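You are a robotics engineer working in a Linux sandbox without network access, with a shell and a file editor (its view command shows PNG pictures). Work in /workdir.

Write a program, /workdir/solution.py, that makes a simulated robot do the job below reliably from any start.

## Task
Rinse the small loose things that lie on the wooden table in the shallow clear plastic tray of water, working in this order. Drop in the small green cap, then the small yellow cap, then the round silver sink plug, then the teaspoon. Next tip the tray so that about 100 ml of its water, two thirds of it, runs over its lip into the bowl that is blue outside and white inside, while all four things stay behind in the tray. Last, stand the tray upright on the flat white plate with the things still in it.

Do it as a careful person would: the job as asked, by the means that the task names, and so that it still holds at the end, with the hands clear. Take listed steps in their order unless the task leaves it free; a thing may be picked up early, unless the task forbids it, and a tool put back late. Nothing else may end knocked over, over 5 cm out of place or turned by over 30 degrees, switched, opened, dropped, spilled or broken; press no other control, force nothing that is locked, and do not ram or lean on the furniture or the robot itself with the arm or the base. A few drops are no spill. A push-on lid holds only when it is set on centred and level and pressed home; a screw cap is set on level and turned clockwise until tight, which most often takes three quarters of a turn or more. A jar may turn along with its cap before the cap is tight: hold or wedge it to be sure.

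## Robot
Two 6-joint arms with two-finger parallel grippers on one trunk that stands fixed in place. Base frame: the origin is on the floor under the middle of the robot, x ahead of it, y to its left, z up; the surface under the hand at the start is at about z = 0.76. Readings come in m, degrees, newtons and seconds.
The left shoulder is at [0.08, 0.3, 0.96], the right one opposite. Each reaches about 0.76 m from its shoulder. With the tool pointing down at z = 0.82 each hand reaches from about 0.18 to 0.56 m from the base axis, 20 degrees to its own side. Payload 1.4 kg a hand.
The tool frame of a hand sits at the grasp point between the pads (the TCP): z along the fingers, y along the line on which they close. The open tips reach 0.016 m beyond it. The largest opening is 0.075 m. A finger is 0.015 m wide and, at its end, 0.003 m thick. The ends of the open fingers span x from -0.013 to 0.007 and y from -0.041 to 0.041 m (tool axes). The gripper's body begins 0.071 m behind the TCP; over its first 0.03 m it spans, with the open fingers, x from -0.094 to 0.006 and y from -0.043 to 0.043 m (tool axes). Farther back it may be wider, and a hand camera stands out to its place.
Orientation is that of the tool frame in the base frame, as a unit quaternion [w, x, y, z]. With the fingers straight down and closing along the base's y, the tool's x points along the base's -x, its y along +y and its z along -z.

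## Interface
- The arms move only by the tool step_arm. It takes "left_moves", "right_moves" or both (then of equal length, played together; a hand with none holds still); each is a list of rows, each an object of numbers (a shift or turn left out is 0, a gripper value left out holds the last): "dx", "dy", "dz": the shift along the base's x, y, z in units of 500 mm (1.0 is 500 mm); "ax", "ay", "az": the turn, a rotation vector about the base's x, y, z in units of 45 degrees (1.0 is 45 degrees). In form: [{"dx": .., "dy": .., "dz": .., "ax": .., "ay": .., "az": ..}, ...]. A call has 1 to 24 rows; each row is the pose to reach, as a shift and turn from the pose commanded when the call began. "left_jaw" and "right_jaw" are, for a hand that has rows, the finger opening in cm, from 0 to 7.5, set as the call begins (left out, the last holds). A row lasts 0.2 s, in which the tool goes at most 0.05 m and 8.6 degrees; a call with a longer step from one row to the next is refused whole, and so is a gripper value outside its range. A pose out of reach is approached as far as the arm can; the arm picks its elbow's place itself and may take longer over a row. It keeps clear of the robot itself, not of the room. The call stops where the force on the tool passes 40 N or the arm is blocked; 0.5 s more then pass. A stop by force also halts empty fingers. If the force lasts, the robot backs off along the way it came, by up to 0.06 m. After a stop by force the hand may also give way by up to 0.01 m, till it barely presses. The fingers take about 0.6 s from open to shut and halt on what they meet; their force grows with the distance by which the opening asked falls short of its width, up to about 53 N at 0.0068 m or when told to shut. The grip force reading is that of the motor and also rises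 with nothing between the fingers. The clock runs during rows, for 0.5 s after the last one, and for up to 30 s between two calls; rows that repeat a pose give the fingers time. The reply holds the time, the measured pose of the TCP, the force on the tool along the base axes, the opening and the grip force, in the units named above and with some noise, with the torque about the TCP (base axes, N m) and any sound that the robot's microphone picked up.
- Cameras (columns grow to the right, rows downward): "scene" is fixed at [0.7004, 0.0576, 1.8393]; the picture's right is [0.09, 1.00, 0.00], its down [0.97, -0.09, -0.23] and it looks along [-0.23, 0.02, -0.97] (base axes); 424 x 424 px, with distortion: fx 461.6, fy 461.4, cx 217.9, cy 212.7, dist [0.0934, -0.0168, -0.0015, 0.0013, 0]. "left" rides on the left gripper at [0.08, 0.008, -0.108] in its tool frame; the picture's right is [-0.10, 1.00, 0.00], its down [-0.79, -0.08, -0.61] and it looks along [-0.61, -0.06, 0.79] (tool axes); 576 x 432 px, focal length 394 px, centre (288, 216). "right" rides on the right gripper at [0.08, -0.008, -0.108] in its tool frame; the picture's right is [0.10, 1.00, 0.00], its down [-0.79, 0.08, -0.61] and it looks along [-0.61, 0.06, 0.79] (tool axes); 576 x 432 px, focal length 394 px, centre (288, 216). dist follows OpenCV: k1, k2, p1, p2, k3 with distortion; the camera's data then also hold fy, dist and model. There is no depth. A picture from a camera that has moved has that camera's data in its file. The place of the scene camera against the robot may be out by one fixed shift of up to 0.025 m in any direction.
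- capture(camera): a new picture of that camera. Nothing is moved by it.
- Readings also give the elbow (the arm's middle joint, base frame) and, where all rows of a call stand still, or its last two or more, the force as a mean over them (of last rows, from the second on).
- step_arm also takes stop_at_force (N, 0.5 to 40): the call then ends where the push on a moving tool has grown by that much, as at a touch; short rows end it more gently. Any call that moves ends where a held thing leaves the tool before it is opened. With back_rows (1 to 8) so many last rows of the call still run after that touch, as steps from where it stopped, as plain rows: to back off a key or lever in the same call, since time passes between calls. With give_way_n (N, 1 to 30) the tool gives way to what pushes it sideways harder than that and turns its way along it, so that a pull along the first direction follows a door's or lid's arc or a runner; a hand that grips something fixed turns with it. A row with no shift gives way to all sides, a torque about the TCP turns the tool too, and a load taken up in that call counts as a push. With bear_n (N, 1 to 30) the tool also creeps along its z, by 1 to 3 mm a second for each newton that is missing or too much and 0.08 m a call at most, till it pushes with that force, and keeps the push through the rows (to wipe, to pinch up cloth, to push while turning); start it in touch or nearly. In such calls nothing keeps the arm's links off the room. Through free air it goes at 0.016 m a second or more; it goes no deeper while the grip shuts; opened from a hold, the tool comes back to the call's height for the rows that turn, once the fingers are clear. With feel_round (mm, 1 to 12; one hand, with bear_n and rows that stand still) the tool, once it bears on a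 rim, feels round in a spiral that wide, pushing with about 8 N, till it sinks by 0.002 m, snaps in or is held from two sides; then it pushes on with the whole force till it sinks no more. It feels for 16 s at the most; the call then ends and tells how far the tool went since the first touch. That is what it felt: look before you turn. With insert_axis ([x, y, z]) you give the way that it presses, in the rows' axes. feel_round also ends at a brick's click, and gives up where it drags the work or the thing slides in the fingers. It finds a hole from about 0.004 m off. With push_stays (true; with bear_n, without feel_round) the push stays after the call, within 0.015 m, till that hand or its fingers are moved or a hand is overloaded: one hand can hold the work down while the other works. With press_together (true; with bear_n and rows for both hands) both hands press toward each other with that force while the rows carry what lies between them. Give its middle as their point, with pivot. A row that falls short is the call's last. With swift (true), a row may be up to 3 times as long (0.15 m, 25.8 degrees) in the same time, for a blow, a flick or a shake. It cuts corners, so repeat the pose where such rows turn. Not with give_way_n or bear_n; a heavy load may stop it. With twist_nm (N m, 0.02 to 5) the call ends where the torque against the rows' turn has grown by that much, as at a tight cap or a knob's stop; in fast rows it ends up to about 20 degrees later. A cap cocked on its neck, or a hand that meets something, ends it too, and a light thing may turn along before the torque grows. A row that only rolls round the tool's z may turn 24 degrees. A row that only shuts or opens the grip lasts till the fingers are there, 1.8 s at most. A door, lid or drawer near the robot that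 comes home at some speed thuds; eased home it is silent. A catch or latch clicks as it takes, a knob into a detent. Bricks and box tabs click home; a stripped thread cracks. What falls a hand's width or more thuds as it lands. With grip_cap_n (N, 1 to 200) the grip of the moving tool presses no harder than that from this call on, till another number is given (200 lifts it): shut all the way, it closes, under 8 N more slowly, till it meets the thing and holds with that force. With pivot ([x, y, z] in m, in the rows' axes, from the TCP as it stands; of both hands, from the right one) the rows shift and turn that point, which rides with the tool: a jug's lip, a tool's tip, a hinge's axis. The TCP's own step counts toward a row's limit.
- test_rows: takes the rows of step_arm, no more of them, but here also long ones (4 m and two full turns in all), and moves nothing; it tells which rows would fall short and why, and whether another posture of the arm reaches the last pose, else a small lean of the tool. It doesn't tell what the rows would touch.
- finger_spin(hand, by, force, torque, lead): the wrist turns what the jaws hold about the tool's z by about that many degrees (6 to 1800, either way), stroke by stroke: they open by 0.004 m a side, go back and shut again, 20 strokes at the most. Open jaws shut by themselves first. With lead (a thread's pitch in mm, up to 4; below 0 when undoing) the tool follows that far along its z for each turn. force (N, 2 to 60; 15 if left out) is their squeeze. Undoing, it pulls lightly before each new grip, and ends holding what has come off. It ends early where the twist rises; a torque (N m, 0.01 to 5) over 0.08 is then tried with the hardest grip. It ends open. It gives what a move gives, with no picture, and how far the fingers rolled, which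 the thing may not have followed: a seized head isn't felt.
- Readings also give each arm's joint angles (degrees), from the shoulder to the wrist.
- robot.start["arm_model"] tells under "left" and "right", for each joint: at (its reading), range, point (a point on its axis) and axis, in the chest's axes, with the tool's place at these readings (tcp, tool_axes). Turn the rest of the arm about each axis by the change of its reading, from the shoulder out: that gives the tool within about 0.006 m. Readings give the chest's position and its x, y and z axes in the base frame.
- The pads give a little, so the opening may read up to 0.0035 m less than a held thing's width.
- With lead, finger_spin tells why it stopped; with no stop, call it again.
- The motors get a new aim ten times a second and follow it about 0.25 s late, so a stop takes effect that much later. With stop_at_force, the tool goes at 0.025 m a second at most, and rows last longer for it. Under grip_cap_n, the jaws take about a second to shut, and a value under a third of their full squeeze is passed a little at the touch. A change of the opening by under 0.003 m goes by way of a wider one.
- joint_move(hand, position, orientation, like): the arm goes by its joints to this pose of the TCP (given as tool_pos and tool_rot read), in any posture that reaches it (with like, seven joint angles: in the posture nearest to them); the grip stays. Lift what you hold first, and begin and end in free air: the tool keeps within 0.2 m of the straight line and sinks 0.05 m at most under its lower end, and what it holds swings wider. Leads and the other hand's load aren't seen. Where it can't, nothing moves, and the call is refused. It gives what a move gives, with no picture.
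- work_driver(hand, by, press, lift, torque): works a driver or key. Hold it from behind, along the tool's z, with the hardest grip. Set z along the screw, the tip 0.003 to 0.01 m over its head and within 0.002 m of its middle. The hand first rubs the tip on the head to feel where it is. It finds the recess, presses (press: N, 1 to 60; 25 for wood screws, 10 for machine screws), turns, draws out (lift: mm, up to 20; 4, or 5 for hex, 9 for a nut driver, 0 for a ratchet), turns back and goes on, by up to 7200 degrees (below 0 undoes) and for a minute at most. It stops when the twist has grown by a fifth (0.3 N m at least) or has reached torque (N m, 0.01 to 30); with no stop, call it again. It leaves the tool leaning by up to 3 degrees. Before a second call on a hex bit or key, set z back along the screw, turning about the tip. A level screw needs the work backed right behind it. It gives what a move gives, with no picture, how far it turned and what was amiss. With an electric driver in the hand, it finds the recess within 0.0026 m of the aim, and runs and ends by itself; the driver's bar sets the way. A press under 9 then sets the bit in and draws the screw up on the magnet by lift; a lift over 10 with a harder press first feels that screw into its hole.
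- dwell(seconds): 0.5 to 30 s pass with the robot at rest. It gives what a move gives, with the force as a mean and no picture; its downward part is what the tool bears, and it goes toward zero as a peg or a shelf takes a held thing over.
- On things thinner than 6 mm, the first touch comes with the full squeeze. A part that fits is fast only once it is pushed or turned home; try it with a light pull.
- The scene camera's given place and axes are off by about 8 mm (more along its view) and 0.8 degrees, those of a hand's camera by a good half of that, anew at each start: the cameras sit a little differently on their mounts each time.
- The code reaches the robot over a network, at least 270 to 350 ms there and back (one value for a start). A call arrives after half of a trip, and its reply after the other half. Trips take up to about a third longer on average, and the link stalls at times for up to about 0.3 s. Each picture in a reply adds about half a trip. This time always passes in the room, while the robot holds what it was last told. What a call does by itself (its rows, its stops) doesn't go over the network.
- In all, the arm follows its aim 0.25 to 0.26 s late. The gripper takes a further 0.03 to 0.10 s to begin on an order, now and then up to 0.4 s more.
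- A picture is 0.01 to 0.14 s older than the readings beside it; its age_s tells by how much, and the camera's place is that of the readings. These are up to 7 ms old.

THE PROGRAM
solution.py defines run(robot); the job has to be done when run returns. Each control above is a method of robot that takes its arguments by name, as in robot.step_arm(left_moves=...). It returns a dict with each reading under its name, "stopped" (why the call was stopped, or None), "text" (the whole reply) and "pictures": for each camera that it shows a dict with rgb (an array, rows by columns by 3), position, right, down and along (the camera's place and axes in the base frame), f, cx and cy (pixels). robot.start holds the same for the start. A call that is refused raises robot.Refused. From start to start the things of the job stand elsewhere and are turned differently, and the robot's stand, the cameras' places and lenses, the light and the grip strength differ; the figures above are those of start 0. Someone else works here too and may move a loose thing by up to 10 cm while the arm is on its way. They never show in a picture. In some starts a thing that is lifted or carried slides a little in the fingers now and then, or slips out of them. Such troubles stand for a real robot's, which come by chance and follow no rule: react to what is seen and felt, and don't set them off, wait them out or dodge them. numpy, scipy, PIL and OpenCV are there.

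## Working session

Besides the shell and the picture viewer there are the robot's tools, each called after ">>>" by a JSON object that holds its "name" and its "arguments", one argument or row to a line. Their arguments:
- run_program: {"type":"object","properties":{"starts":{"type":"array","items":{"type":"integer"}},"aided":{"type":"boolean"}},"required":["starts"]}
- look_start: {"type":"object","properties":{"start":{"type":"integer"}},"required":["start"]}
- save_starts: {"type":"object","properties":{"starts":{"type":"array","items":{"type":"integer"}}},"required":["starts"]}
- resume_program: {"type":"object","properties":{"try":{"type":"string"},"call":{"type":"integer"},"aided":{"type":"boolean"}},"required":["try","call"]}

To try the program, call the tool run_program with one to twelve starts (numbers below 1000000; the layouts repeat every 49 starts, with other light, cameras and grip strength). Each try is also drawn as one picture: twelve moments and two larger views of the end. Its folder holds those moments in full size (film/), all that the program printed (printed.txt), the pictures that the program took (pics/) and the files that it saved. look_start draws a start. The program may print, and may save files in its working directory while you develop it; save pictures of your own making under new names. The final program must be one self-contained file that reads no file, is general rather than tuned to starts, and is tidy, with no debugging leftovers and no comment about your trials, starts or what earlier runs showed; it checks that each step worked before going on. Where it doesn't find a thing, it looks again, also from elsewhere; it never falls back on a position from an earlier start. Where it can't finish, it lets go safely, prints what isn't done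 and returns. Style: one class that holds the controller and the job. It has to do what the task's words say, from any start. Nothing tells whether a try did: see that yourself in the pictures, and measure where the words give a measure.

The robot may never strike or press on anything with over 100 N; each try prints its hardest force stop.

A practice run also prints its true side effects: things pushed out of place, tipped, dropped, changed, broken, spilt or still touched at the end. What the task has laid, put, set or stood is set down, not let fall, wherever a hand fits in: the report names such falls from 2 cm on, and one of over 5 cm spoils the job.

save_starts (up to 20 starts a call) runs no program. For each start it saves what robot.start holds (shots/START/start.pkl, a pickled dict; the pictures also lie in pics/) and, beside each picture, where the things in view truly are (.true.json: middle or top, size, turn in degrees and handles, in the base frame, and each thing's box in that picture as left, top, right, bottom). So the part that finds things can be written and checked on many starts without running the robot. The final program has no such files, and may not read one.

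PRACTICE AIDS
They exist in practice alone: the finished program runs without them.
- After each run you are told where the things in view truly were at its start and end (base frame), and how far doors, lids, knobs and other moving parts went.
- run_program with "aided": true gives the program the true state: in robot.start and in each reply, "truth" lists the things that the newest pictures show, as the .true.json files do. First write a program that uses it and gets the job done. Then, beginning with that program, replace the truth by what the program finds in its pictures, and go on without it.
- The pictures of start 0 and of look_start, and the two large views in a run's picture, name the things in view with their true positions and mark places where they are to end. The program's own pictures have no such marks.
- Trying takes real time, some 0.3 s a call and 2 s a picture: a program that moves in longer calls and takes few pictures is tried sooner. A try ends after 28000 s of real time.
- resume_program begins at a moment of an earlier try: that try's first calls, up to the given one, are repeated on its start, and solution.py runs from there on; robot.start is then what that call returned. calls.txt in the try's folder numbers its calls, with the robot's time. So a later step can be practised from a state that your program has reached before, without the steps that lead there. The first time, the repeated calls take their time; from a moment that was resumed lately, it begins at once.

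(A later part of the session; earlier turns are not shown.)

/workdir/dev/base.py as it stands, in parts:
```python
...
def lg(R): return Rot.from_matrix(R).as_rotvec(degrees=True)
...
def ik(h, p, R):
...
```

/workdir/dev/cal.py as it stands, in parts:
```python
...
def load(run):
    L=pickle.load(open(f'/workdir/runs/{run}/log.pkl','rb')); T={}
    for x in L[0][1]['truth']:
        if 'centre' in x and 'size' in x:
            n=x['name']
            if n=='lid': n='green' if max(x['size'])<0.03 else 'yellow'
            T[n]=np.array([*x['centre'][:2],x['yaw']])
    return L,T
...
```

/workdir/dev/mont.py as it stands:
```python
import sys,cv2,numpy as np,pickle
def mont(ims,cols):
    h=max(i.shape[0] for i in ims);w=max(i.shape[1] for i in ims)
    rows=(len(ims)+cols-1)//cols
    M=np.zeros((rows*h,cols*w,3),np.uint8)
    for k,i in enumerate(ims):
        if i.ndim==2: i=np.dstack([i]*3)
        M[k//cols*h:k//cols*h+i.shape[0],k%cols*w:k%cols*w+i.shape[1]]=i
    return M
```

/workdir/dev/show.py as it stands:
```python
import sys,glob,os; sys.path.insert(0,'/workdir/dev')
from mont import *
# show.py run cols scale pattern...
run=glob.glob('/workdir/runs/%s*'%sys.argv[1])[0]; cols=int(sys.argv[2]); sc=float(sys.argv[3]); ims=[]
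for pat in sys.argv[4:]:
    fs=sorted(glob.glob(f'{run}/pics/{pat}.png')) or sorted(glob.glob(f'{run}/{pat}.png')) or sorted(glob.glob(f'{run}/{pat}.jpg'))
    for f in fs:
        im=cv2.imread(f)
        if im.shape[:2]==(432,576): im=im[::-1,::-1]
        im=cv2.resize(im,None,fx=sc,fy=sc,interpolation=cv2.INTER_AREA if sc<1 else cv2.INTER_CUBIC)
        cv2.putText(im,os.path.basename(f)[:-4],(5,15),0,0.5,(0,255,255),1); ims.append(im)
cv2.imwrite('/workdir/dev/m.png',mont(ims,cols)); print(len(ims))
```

View /workdir/dev/m.png

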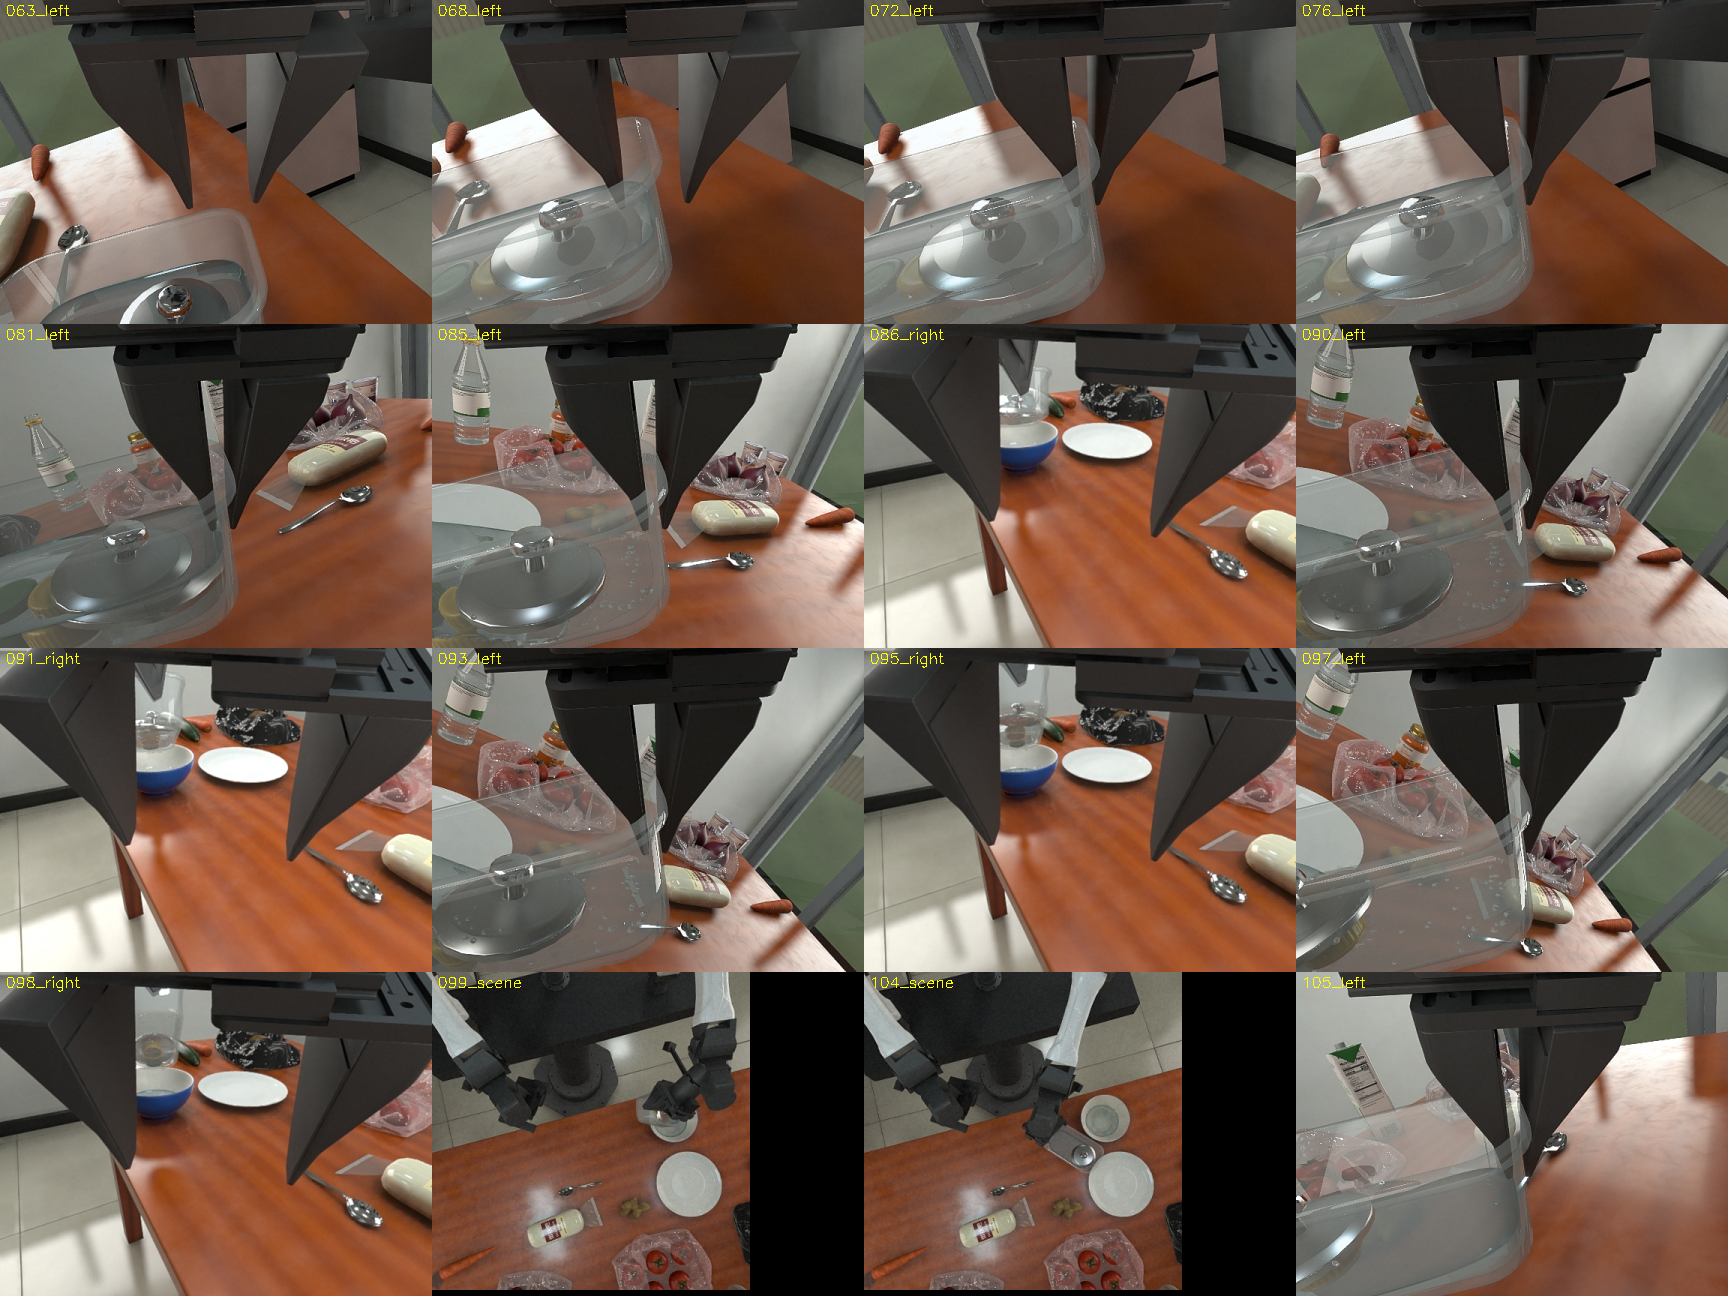

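```bash
cd /workdir; cat > /tmp/fr.py <<'E'
import sys; sys.path.insert(0,'dev')
from base import *
np.set_printoptions(linewidth=200,suppress=True,precision=2)
for run in ['004_start0','004_start6','004_start17','004_start30','007_start6']:
    L=pickle.load(open(f'runs/{run}/log.pkl','rb'))
    for h in ('right','left'):
        prev=None; rows=[]; pc=None
        for t,r,c in L:
            if h+'_tool_pos' not in r: continue
            q=r[h+'_tool_rot']; qr=ik(h,r[h+'_tool_pos'],Rot.from_quat([*q[1:],q[0]]).as_matrix())
            if c is not None:
                qc=ik(h,*c[h])
                if qc is not None and prev is not None and (pc is None or abs(qc-pc).max()>1e-6): rows.append(np.r_[qr-prev,qc-qr])
                elif qc is not None and t!='move' and run.endswith('17') and h=='right': print('still',t,qr-prev)
                pc=qc
            prev=qr
        A=np.array(rows)
        if len(A)<8: continue
        o=[]
        for j in range(6):
            m=abs(A[:,j])>1.5; X=np.c_[np.sign(A[m,j]),np.ones(m.sum())]; k=np.linalg.lstsq(X,A[m,6+j],rcond=None)[0]; o.append('%.2f%+.2f(%.2f)'%(k[0],k[1],np.std(A[m,6+j]-X@k)))
        print(run,h,' '.join(o))
        if run.startswith('007') and h=='right': print(A)
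E
python3 /tmp/fr.py
```

```text
004_start0 right 0.30-0.07(0.24) 0.43-0.06(0.32) 0.03-0.04(0.61) 0.18-0.18(0.43) 0.27+0.03(0.30) 0.37+0.05(0.27)
004_start0 left 0.09+0.12(0.21) 0.37+0.14(0.25) 0.41-0.16(0.32) 0.24+0.03(0.31) 0.21+0.19(0.25) 0.30+0.03(0.24)
004_start6 right 0.19+0.04(0.14) 0.36+0.13(0.40) 0.30-0.25(0.59) 0.22+0.02(0.40) 0.28+0.07(0.22) 0.26+0.02(0.21)
004_start6 left 0.21+0.11(0.21) 0.50+0.10(0.30) 0.50-0.21(0.41) 0.22+0.24(0.37) 0.15+0.16(0.29) 0.26+0.20(0.19)
004_start17 right 0.20+0.02(0.14) 0.34+0.03(0.43) 0.12-0.26(0.61) 0.13+0.03(0.47) 0.28+0.10(0.29) 0.27-0.00(0.17)
004_start17 left 0.16+0.02(0.23) 0.38+0.04(0.29) 0.34-0.06(0.39) 0.14-0.00(0.37) 0.20+0.08(0.30) 0.24+0.04(0.20)
004_start30 right 0.14+0.02(0.15) 0.28+0.18(0.35) 0.29-0.30(0.47) 0.06+0.09(0.34) 0.29+0.03(0.22) 0.23-0.03(0.16)
004_start30 left 0.26+0.13(0.23) 0.49-0.05(0.32) 0.38-0.07(0.42) 0.29+0.01(0.32) 0.17+0.21(0.31) 0.28+0.15(0.22)
007_start6 right 0.20-0.07(0.09) 0.70+0.47(0.68) 0.63+0.74(1.58) 0.38-1.39(1.92) 0.30-0.04(0.19) 0.38-0.07(0.17)
[[ 14.98 -24.64  -1.21  -6.73  -1.21   1.32   0.16  -0.38  -0.95   0.13   0.32   0.09]
 [ 12.35  17.05 -34.65 -38.19  -3.98   0.9    0.23   0.84  -0.8   -0.57  -0.19  -0.32]
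 [  6.29   0.76   0.58  -1.     6.12 -89.9    0.06  -0.79   0.74  -0.82  -0.2   -0.35]
 [-18.24 -17.65  32.37  39.12  -1.5   88.8   -0.25  -0.55   0.74   0.2   -0.33   0.29]
 [  4.77  43.69 -25.32 -13.49  -0.49   0.17   0.17   0.47   0.02  -0.1   -0.03  -0.19]
 [  0.16   4.66   6.88 -11.65   0.1    0.13   0.06   0.44   1.23  -1.17  -0.11  -0.29]
 [ -0.02   2.95   2.02  -5.13  -0.11  -0.02   0.1    0.44   1.03  -0.82   0.01  -0.25]
 [  0.11   0.24   1.35  -1.07   0.11  -0.25   0.09   0.68   0.63  -0.53  -0.1   -0.26]
 [ -0.09  -6.82  -9.31  17.45  -0.     0.08   0.11  -0.64  -0.92   0.51   0.09   0.27]
 [ 14.85  10.47 -16.07   2.25  21.92  31.68   0.08   0.98  -0.39   0.01   0.4    0.55]
 [  0.06   1.07  -0.55   0.15   0.13   0.76   0.09   0.92  -0.31  -0.08   0.66   0.33]
 [  0.07   2.77   6.52  -9.98   0.06  -0.08   0.01   0.73   0.6   -0.69   0.24  -0.08]
 [ -0.06  -3.22  -6.45  11.14  -0.11  -0.11   0.     0.04  -2.28   1.41   0.3   -0.02]
 [-10.08 -32.18  48.74 -15.3  -21.92 -31.42  -0.45  -0.53   0.35  -0.22  -0.13  -0.64]
 [ -0.27   6.06   6.79 -14.04  -0.11  -0.29  -0.11   0.65   0.29  -0.15   0.01  -0.3 ]
 [  0.06   4.06   1.51  -5.55   0.17   0.13  -0.14   0.62   0.38  -0.24  -0.14  -0.41]
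 [ -0.13   0.81   0.16  -0.16  -0.34  -0.48  -0.16   0.46   0.59  -0.31   0.07  -0.34]
 [ -0.06 -10.79  -7.54  19.15  -0.19   0.03  -0.04  -0.69  -0.56   0.36   0.24  -0.  ]
 [ 12.35  27.88 -44.2   16.9   22.04  35.64  -0.02   1.2   -1.25   0.58   0.28   0.07]
 [ -0.03   1.26  -1.03   0.35   0.41  -0.01  -0.     1.17  -1.54   0.85   0.15   0.16]
 [  0.03   3.34   5.41  -9.13  -0.09   0.1    0.04   0.35   1.19  -1.18  -0.01   0.04]
 [ -0.05  -3.29  -6.27  10.94   0.03  -0.15   0.05  -0.35  -1.66   0.95  -0.04   0.15]
 [-35.25 -30.04  44.4  -19.44 -21.42 -35.09  -0.24  -0.4   -0.31   0.81  -0.31  -0.46]
 [ -0.03   5.73   6.52 -12.84   0.03   0.08  -0.21   0.75   0.37  -0.44  -0.34  -0.54]
 [  0.     3.87   2.32  -6.19  -0.06  -0.22  -0.21   0.79  -0.15   0.04  -0.28  -0.32]
 [ -0.27   0.92  -0.02  -0.18  -0.4   -0.27  -0.15   0.69  -0.29   0.26  -0.15  -0.36]
 [  0.05 -10.35  -8.12  19.64   0.04   0.15   0.14  -0.67  -0.93   0.29   0.33   0.11]
 [ 37.87  23.92 -38.61  20.37  20.69  38.69   0.07   1.06  -1.56   0.79   0.5    0.24]
 [  0.04   1.21  -1.63   0.6    0.45  -0.02   0.11   0.94  -1.56   1.02   0.55   0.51]
 [  0.08   1.26   5.18  -6.65  -0.08   0.06   0.03   2.13   2.32  -4.11   0.15   0.27]
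 [ -0.12  -0.92 -10.51  13.17  -0.    -0.04   0.09  -0.93   3.9   -3.93  -0.09   0.27]
 [-19.82 -12.09  18.21 -11.28 -36.92 -64.78  -0.14   0.57   2.95  -3.73  -0.41  -0.16]
 [ -1.5   11.95  -6.83  -5.35  -8.31 -44.78  -0.25   2.46   1.19  -3.15  -0.57  -0.64]
 [ -0.16   2.92  -0.04  -2.38  -0.52  -0.99  -0.34   2.36   1.72  -3.58  -0.61  -0.29]
 [  0.05   1.39   3.13  -5.31   0.11   0.37  -0.11   2.72   1.43  -3.38  -0.14   0.01]
 [ -0.22   2.53   1.04  -2.82  -0.41   0.14  -0.01   3.35   1.01  -3.55   0.13  -0.12]
 [  0.03   0.03  -0.01   0.02   0.01  -0.07   0.08   3.57   1.31  -4.08   0.4   -0.18]
 [ -0.06  -5.37  -6.23  13.83  -0.01  -0.05   0.09  -0.02   2.29  -3.94  -0.04   0.15]
 [  1.51 -13.27   8.74   2.56   8.19  45.24   0.2    0.12   3.14  -3.47   0.23   0.17]
 [ 14.78   5.16  -3.1   -8.57  30.71  71.47   0.27   1.15   3.35  -4.27   0.37   0.54]
 [  0.36   0.93   3.09  -3.73   0.5    0.72   0.19   1.78   2.95  -4.55   0.24   0.36]
 [ -0.17   1.75   3.04  -5.33  -0.05   0.05   0.14   2.45   2.    -3.96  -0.04  -0.19]
 [ -0.06  -2.36  -6.61  10.25  -0.1   -0.16   0.06   0.12   2.79  -3.85  -0.19  -0.11]
 [-24.71 -37.49  37.72  24.02 -12.59 -36.23  -0.27   0.07   4.13  -4.07  -0.45  -0.41]]
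```

```bash
cd /workdir; cat > /tmp/tips.py <<'E'
import sys; sys.path.insert(0,'dev')
from mont import *
ims=[]
for s in range(0,8):
    d=pickle.load(open(f'shots/{s}/start.pkl','rb'))
    for h in('left','right'):
        im=d['pictures'][h]['rgb'][100:260,130:450,::-1]; ims.append(cv2.resize(im,None,fx=1.3,fy=1.3))
cv2.imwrite('dev/m.png',mont(ims,4))
E
python3 /tmp/tips.py
```

```text
(no output)
```

View /workdir/dev/m.png

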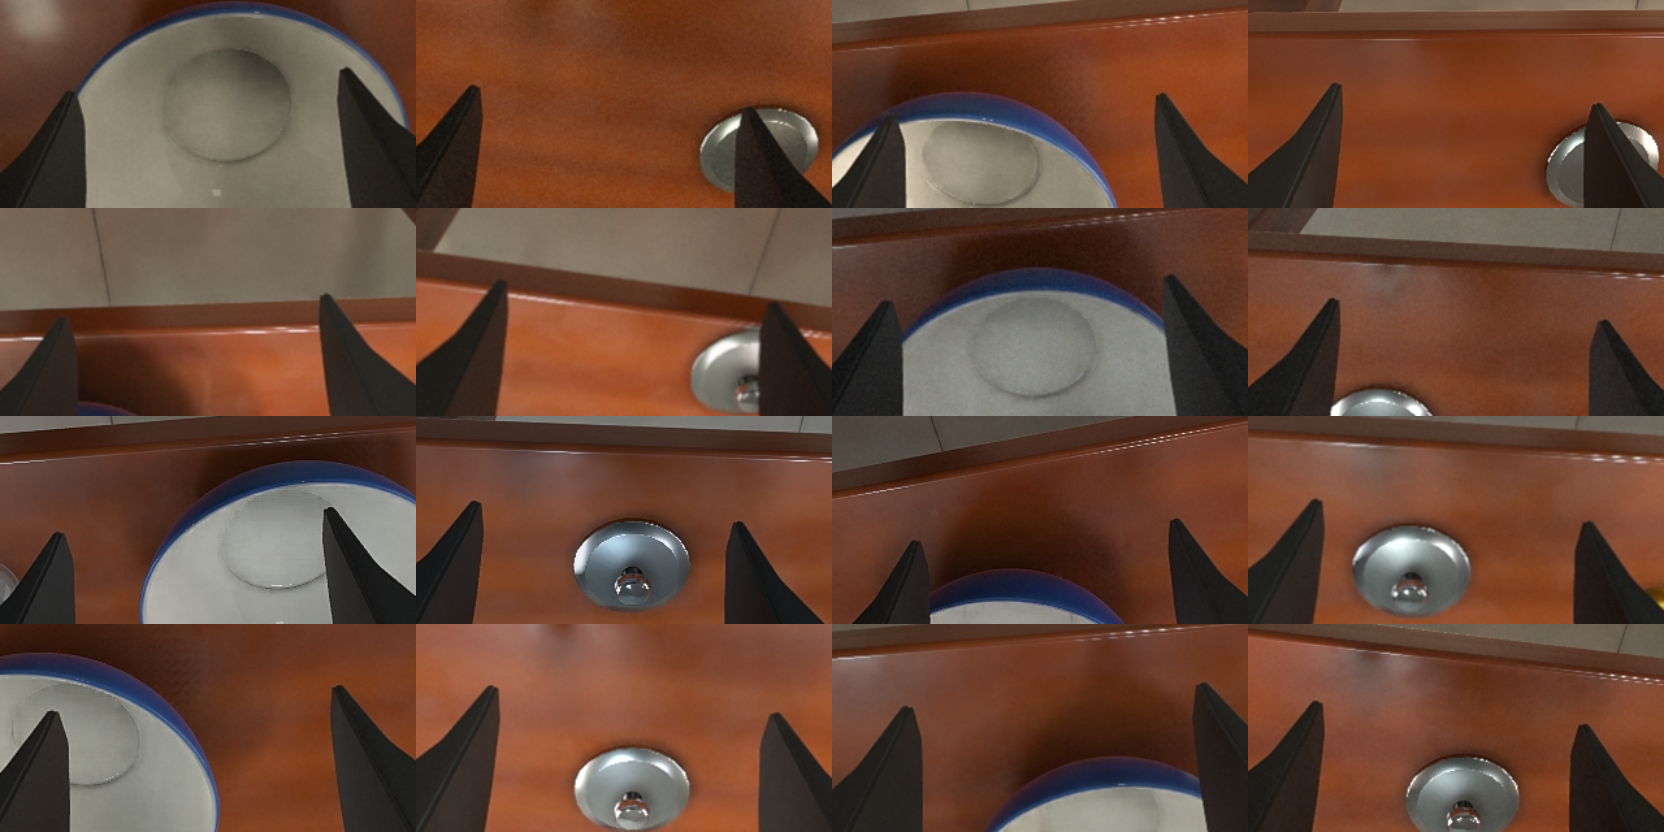

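```bash
cd /workdir; cat > /tmp/fr.py <<'E'
import sys; sys.path.insert(0,'dev')
from base import *
np.set_printoptions(linewidth=200,suppress=True,precision=2)
L=pickle.load(open(f'runs/007_start6/log.pkl','rb')); h='right'
for i,(t,r,c) in enumerate(L):
    if h+'_tool_pos' not in r or c is None or not 46<i<60: continue
    q=r[h+'_tool_rot']; R=Rot.from_quat([*q[1:],q[0]]).as_matrix(); qr=ik(h,r[h+'_tool_pos'],R)
    print(i,t,r['t'],qr,ik(h,*c[h]),(c[h][0]-r[h+'_tool_pos'])*1000,lg(c[h][1]@R.T),r['stopped'],r[h+'_wrist_force'],r[h+'_opening'],[l for l in r['text'].split('\n') if not l.startswith(('left_','right_','chest','t:'))])
print(L[50][1]['text'])
print({k:(v if k!='rgb' else 0) for k,v in L[0][1]['pictures']['scene'].items()})
print({k:(v if k!='rgb' else 0) for k,v in L[0][1]['pictures']['left'].items()})
print(L[0][1]['arm_model'])
E
python3 /tmp/fr.py; sed -n 48,58p runs/007_start6/calls.txt | cut -c1-200
```

```text
47 move 98.7 [ 17.53  55.5   67.78  28.63 -25.05 -70.72] [ 17.42  58.22  69.21  25.25 -25.19 -70.71] [ -2.52  -1.54 -28.79] [-0.11  0.79 -0.06] None [0.8, 1.3, 2.3] 0.0299 ["right joints allow a turn about the tool's z of: [190.0, -40.0]"]
48 move 99.9 [ 17.31  58.03  68.82  25.81 -25.46 -70.58] [ 17.31  61.38  69.83  22.26 -25.33 -70.7 ] [ -3.13  -1.47 -32.07] [-0.38  0.68  0.03] None [-4.5, -0.4, 2.9] 0.0299 ["right joints allow a turn about the tool's z of: [190.0, -40.0]"]
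49 move 101.2 [ 17.34  58.06  68.8   25.82 -25.45 -70.64] [ 17.42  61.63  70.12  21.75 -25.05 -70.82] [ -3.65  -1.61 -35.16] [-0.63  0.57  0.04] None [-0.3, -0.6, 4.9] 0.0299 ["right joints allow a turn about the tool's z of: [190.0, -40.0]"]
50 move 103.8 [ 17.35  58.32  68.81  25.01 -25.15 -70.84] [ 17.42  61.63  70.12  21.75 -25.05 -70.82] [ -6.25  -1.61 -33.86] [-0.48  1.27  0.  ] None [0.9, 0.4, 3.1] 0.0051 ["right joints allow a turn about the tool's z of: [190.0, -40.0]"]
51 move 106.0 [ 17.29  52.95  62.58  38.84 -25.16 -70.89] [ 17.39  52.92  64.87  34.91 -25.2  -70.74] [ 3.56  2.27 -6.85] [ 0.58 -1.51 -0.01] None [0.3, -0.8, -2.8] 0.0051 ["right joints allow a turn about the tool's z of: [190.0, -40.0]"]
52 move 108.6 [ 18.8   39.68  71.32  41.41 -16.97 -25.65] [ 19.    39.81  74.46  37.94 -16.74 -25.48] [ -1.41   0.79 -14.41] [-0.07 -0.19 -0.05] None [3.7, 0.2, 0.0] 0.0051 ["right joints allow a turn about the tool's z of: [150.0, -90.0]"]
53 move 111.8 [33.59 44.84 68.22 32.84 13.74 45.82] [33.86 45.99 71.57 28.57 14.11 46.36] [ -1.74   1.12 -23.48] [-0.07  0.07 -0.36] None [-5.3, -4.0, -0.3] 0.0051 ["right joints allow a turn about the tool's z of: [70.0, -170.0]"]
54 move 113.1 [33.94 45.77 71.3  29.11 14.24 46.54] [34.14 47.55 74.26 24.56 14.48 46.9 ] [ -1.17   0.84 -26.26] [-0.06  0.07 -0.23] None [-2.8, -3.1, 0.8] 0.0051 ["right joints allow a turn about the tool's z of: [70.0, -70.0]"]
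55 move 114.9 [33.77 47.52 74.34 23.78 14.18 46.59] [33.91 49.97 76.34 19.83 14.14 46.4 ] [ -1.88   0.42 -27.89] [-0.36  0.42  0.31] None [0.4, 0.0, 2.2] 0.0051 ["right joints allow a turn about the tool's z of: [70.0, -70.0]"]
57 move 117.4 [33.85 47.64 74.1  24.05 14.4  46.62] [33.91 49.97 76.34 19.83 14.14 46.4 ] [ -1.78   0.32 -27.69] [-0.14  0.38  0.38] None [-0.6, 0.5, 1.7] 0.02 ["right joints allow a turn about the tool's z of: [70.0, -70.0]"]
58 move 119.2 [33.79 45.28 67.49 34.3  14.3  46.45] [33.85 45.4  70.28 30.45 14.1  46.35] [  0.76   1.81 -11.25] [ 0.6  -0.7   0.25] None [-0.4, 0.0, -1.3] 0.02 ["right joints allow a turn about the tool's z of: [70.0, -170.0]"]
t: 103.8
left_tool_pos: [0.5008, 0.1725, 0.9257]
left_tool_rot: [0.079, 0.64, 0.759, -0.093]
left_wrist_force: [-1.4, 1.0, 0.1]
left_mean force: [-2.24, 0.65, -0.45]
left_torque: [0.02, -0.02, 0.01]
left_opening: 0.075
left_grasp_force: 0.1
left_joint angles: [16.1, 46.2, 0.0, 51.0, 78.8, 76.6, -63.8]
left_elbow: [0.262, 0.2421, 1.1431]
right_tool_pos: [0.6005, -0.0965, 0.7778]
right_tool_rot: [-0.305, 0.697, -0.644, -0.083]
right_wrist_force: [0.9, 0.4, 3.1]
right_mean force: [-0.77, 0.09, 2.75]
right_torque: [-0.08, 0.08, -0.02]
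right_opening: 0.0051
right_grasp_force: 30.8
right_joint angles: [17.3, 58.2, 0.0, 69.0, 24.8, 64.8, -70.8]
right_elbow: [0.2931, -0.227, 1.0989]
right joints allow a turn about the tool's z of: [190.0, -40.0]
chest position: [-0.0, -0.0, 0.96]
chest axes: [[1.0, 0.0, 0.0], [0.0, 1.0, 0.0], [0.0, 0.0, 1.0]]
{'position': array([ 0.61, -0.03,  1.82]), 'right': array([0.26, 0.96, 0.  ]), 'down': array([ 0.95, -0.26, -0.18]), 'along': array([-0.17,  0.05, -0.98]), 'f': 438.6, 'cx': 217.9, 'cy': 212.7, 'fy': 438.4, 'dist': array([ 0.09, -0.02, -0.  ,  0.  ,  0.  ]), 'model': 'radial', 'age_s': 0.121, 'rgb': 0}
{'position': array([0.32, 0.31, 1.  ]), 'right': array([0.1 , 1.  , 0.01]), 'down': array([ 0.79, -0.08,  0.6 ]), 'along': array([ 0.6 , -0.05, -0.8 ]), 'f': 394.0, 'cx': 288.0, 'cy': 216.0, 'age_s': 0.051, 'rgb': 0}
{'left': {'at': [-0.28, 26.38, 0.0, 92.75, 61.43, 90.33, -0.26], 'range': [[-148.0, 173.0], [-88.0, 118.0], [0.0, 0.0], [2.0, 175.0], [-88.0, 88.0], [2.0, 178.0], [-118.0, 118.0]], 'point': [[0.06, 0.3, -0.0409], [0.08, 0.3001, 0.0], [0.08, 0.3001, 0.0], [0.1973, 0.3007, 0.2365], [0.4405, 0.3018, 0.1697], [0.4793, 0.3021, 0.0953], [0.4395, 0.3021, 0.0604]], 'axis': [[0.0, 0.0, -1.0], [-0.0049, 1.0, 0.0], [0.0, 0.0, 0.0], [-0.0049, 1.0, 0.0], [-0.0049, 1.0, 0.0], [0.9999, 0.0049, -0.0097], [0.0097, -0.0057, 0.9999]], 'slides': [False, False, False, False, False, False, False], 'tcp': [0.3942, 0.3028, -0.0702], 'tool_axes': [[-1.0, -0.0005, 0.0097], [-0.0004, 1.0, 0.0057], [-0.0097, 0.0057, -0.9999]]}, 'right': {'at': [-0.21, 26.8, 0.0, 93.32, 59.96, 90.38, -0.23], 'range': [[-148.0, 173.0], [-88.0, 118.0], [0.0, 0.0], [2.0, 175.0], [-88.0, 88.0], [2.0, 178.0], [-118.0, 118.0]], 'point': [[0.06, -0.3, -0.0409], [0.08, -0.3, 0.0], [0.08, -0.3, 0.0], [0.199, -0.3005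, 0.2356], [0.4411, -0.3013, 0.1646], [0.4805, -0.3015, 0.0906], [0.4409, -0.3016, 0.0553]], 'axis': [[0.0, 0.0, 1.0], [0.0036, 1.0, 0.0], [0.0, 0.0, 0.0], [0.0036, 1.0, 0.0], [0.0036, 1.0, 0.0], [-1.0, 0.0036, 0.0013], [-0.0013, -0.0066, -1.0]], 'slides': [False, False, False, False, False, False, False], 'tcp': [0.3967, -0.3025, -0.0756], 'tool_axes': [[-1.0, -0.0005, 0.0013], [-0.0005, 1.0, -0.0066], [-0.0013, -0.0066, -1.0]]}}
48 99.9 s step_arm
49 101.2 s step_arm
50 103.8 s step_arm
51 106.0 s step_arm
52 108.6 s step_arm
53 111.8 s step_arm
54 113.1 s step_arm
55 114.9 s step_arm
56 115.2 s capture
57 117.4 s step_arm
58 119.2 s step_arm
```

```bash
cd /workdir; sed -i 's/not 46<i<60/not 30<i<46/; /^print(L\[50/,$d' /tmp/fr.py; python3 /tmp/fr.py | cut -c1-260; python3 dev/show.py 007 3 1 '022*' '037*' '053*' '073*' '077*' '079*'
```

```text
31 move 65.1 [36.73 55.49 54.11 44.73 21.38 36.47] [36.78 55.14 52.45 45.68 21.33 36.62] [ 2.97  3.05 11.48] [ 0.75 -0.84 -0.06] None [0.8, -0.5, -2.7] 0.0386 ["right joints allow a turn about the tool's z of: [80.0, -20.0]"]
32 move 67.9 [ 1.49 25.45 98.51 25.29 -0.04  1.38] [ 1.25 25.05 98.2  26.11 -0.35  0.92] [-0.99 -1.37  3.58] [0.03 0.1  0.31] None [3.2, 0.2, -0.4] 0.0547 ["right joints allow a turn about the tool's z of: [120.0, -120.0]"]
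33 move 69.5 [  1.46  31.18 105.03  12.46  -0.01   1.46] [  1.25  31.93 105.4   12.02  -0.35   0.93] [-2.46 -1.14 -7.01] [-0.    0.68  0.43] None [-1.0, -0.7, 2.5] 0.0547 ["right joints allow a turn about the tool's z of: [120.0, -120.0]"]
34 move 71.4 [  1.46  35.05 107.35   6.27  -0.07   1.24] [  1.25  35.84 107.2    6.31  -0.35   0.93] [-1.52 -1.13 -5.37] [0.06 0.69 0.2 ] None [-3.1, 0.2, 2.3] 0.0547 ["right joints allow a turn about the tool's z of: [120.0, -120.0]"]
35 move 72.7 [  1.2   35.97 107.33   6.09  -0.48   0.97] [  1.04  36.65 107.03   6.35  -0.62   0.61] [-1.14 -1.07 -4.14] [-0.07  0.65  0.23] None [-0.7, 0.3, 1.8] 0.0547 ["right joints allow a turn about the tool's z of: [120.0, -120.0]"]
36 move 76.5 [  1.06  36.07 107.24   6.18  -0.72   0.66] [  1.04  36.65 107.03   6.35  -0.62   0.61] [-1.04 -0.47 -3.64] [-0.12  0.54 -0.02] None [-2.3, 0.7, 1.4] 0.02 ["right joints allow a turn about the tool's z of: [120.0, -120.0]"]
37 move 78.9 [ 1.11 25.71 99.13 25.82 -0.68  0.81] [ 1.25 25.05 98.2  26.11 -0.35  0.92] [4.91 0.33 9.78] [-0.2  -1.31 -0.12] None [-0.5, -0.4, -3.0] 0.02 ["right joints allow a turn about the tool's z of: [120.0, -120.0]"]
38 move 82.0 [38.98 49.63 60.52 46.19 20.01 39.5 ] [39.06 50.69 58.96 46.98 20.51 39.75] [ 2.14  0.94 -1.61] [-0.41 -0.08 -0.33] None [-6.6, -6.0, -1.4] 0.02 ["right joints allow a turn about the tool's z of: [70.0, -10.0]"]
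39 move 83.2 [39.02 50.84 58.89 46.8  20.47 39.48] [39.13 51.78 57.33 47.81 21.01 39.99] [ 1.38  0.79 -0.81] [-0.38 -0.03 -0.55] None [-5.3, -4.8, -1.4] 0.02 ["right joints allow a turn about the tool's z of: [70.0, -10.0]"]
40 move 85.2 [39.1  52.1  64.06 40.15 20.39 39.54] [39.12 54.23 66.38 36.04 20.54 39.81] [ -0.22  -0.24 -27.07] [-0.18  0.17 -0.27] None [-3.1, -3.9, 1.3] 0.02 ['right hand out of reach, approached as far as the arm can: row 6 (row 6: the arm would meet the ot
42 move 88.0 [39.08 52.25 63.82 39.79 20.6  39.51] [39.12 54.23 66.38 36.04 20.54 39.81] [ -2.52  -1.04 -27.57] [-0.3   0.64 -0.19] None [1.0, 0.5, 0.9] 0.0288 ["right joints allow a turn about the tool's z of: [70.0, 0.0]"]
43 move 90.0 [38.96 51.33 53.31 52.95 20.6  39.47] [39.05 50.4  57.2  49.02 20.51 39.74] [-0.07  1.51 -8.69] [ 0.81 -0.71 -0.11] None [-1.0, -0.2, -1.8] 0.0288 ["right joints allow a turn about the tool's z of: [80.0, -50.0]"]
44 move 93.0 [ 19.14  39.24  71.51  41.67 -16.33 -25.32] [ 19.    39.81  74.46  37.94 -16.74 -25.48] [  0.59  -0.01 -16.51] [ 0.36 -0.15  0.19] None [-7.9, -1.3, -2.3] 0.0299 ["right joints allow a turn about the tool's z of: [150.0, -90.0]"]
45 move 95.6 [ 17.65  51.19  64.69  36.32 -24.63 -70.09] [ 17.39  53.65  65.88  33.17 -25.2  -70.73] [  1.78  -0.48 -24.98] [0.15 0.29 0.53] None [-5.3, -1.1, -0.1] 0.0299 ["right joints allow a turn about the tool's z of: [190.0, -40.0]"]
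6
```

View /workdir/dev/m.png

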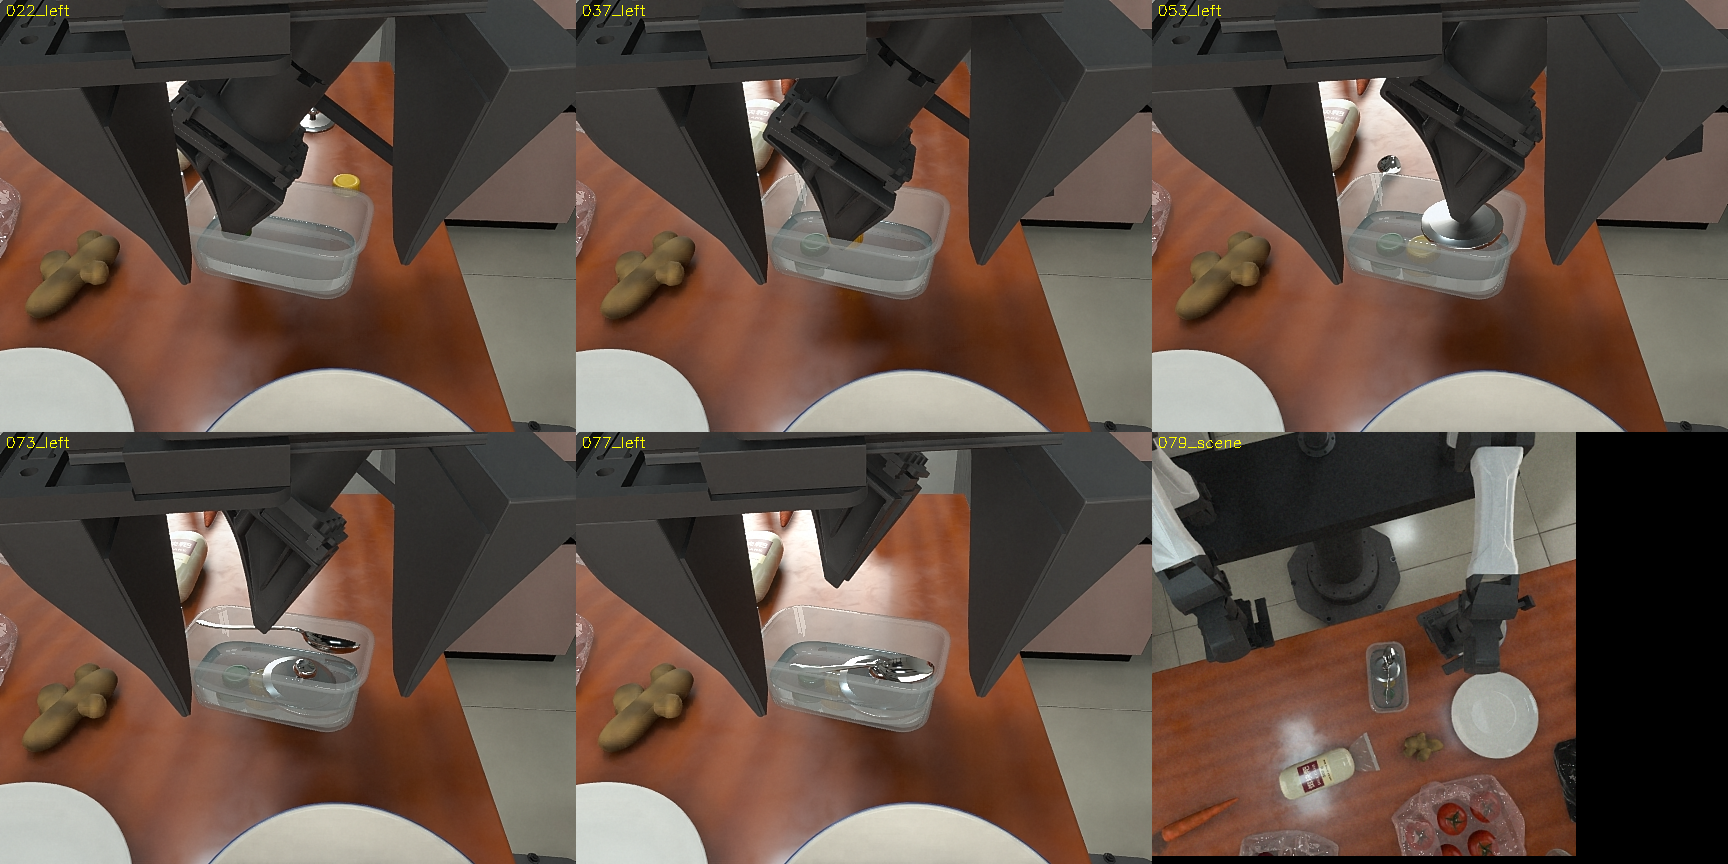

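```bash
cd /workdir/dev; sed -e '/^fit(np.r_\[\[3\]\*6,\[4\]/d' cal2.py > /tmp/c2.py; echo "print(np.round([v['tau'] for v in D[keys[0]]],1))" >> /tmp/c2.py; time PYTHONPATH=. python3 /tmp/c2.py; cd ..; python3 dev/show.py 004_start30 4 0.8 '0[0-3]*_right'
```

```text
13Traceback (most recent call last):
  File "/tmp/c2.py", line 1, in <module>
    from cal import *
  File "/workdir/dev/cal.py", line 2, in <module>
    from base import *
  File "/workdir/dev/base.py", line 2, in <module>
    import numpy as np, cv2
ModuleNotFoundError: No module named 'cv2'

real	0m0.378s
user	0m0.227s
sys	0m0.044s
```

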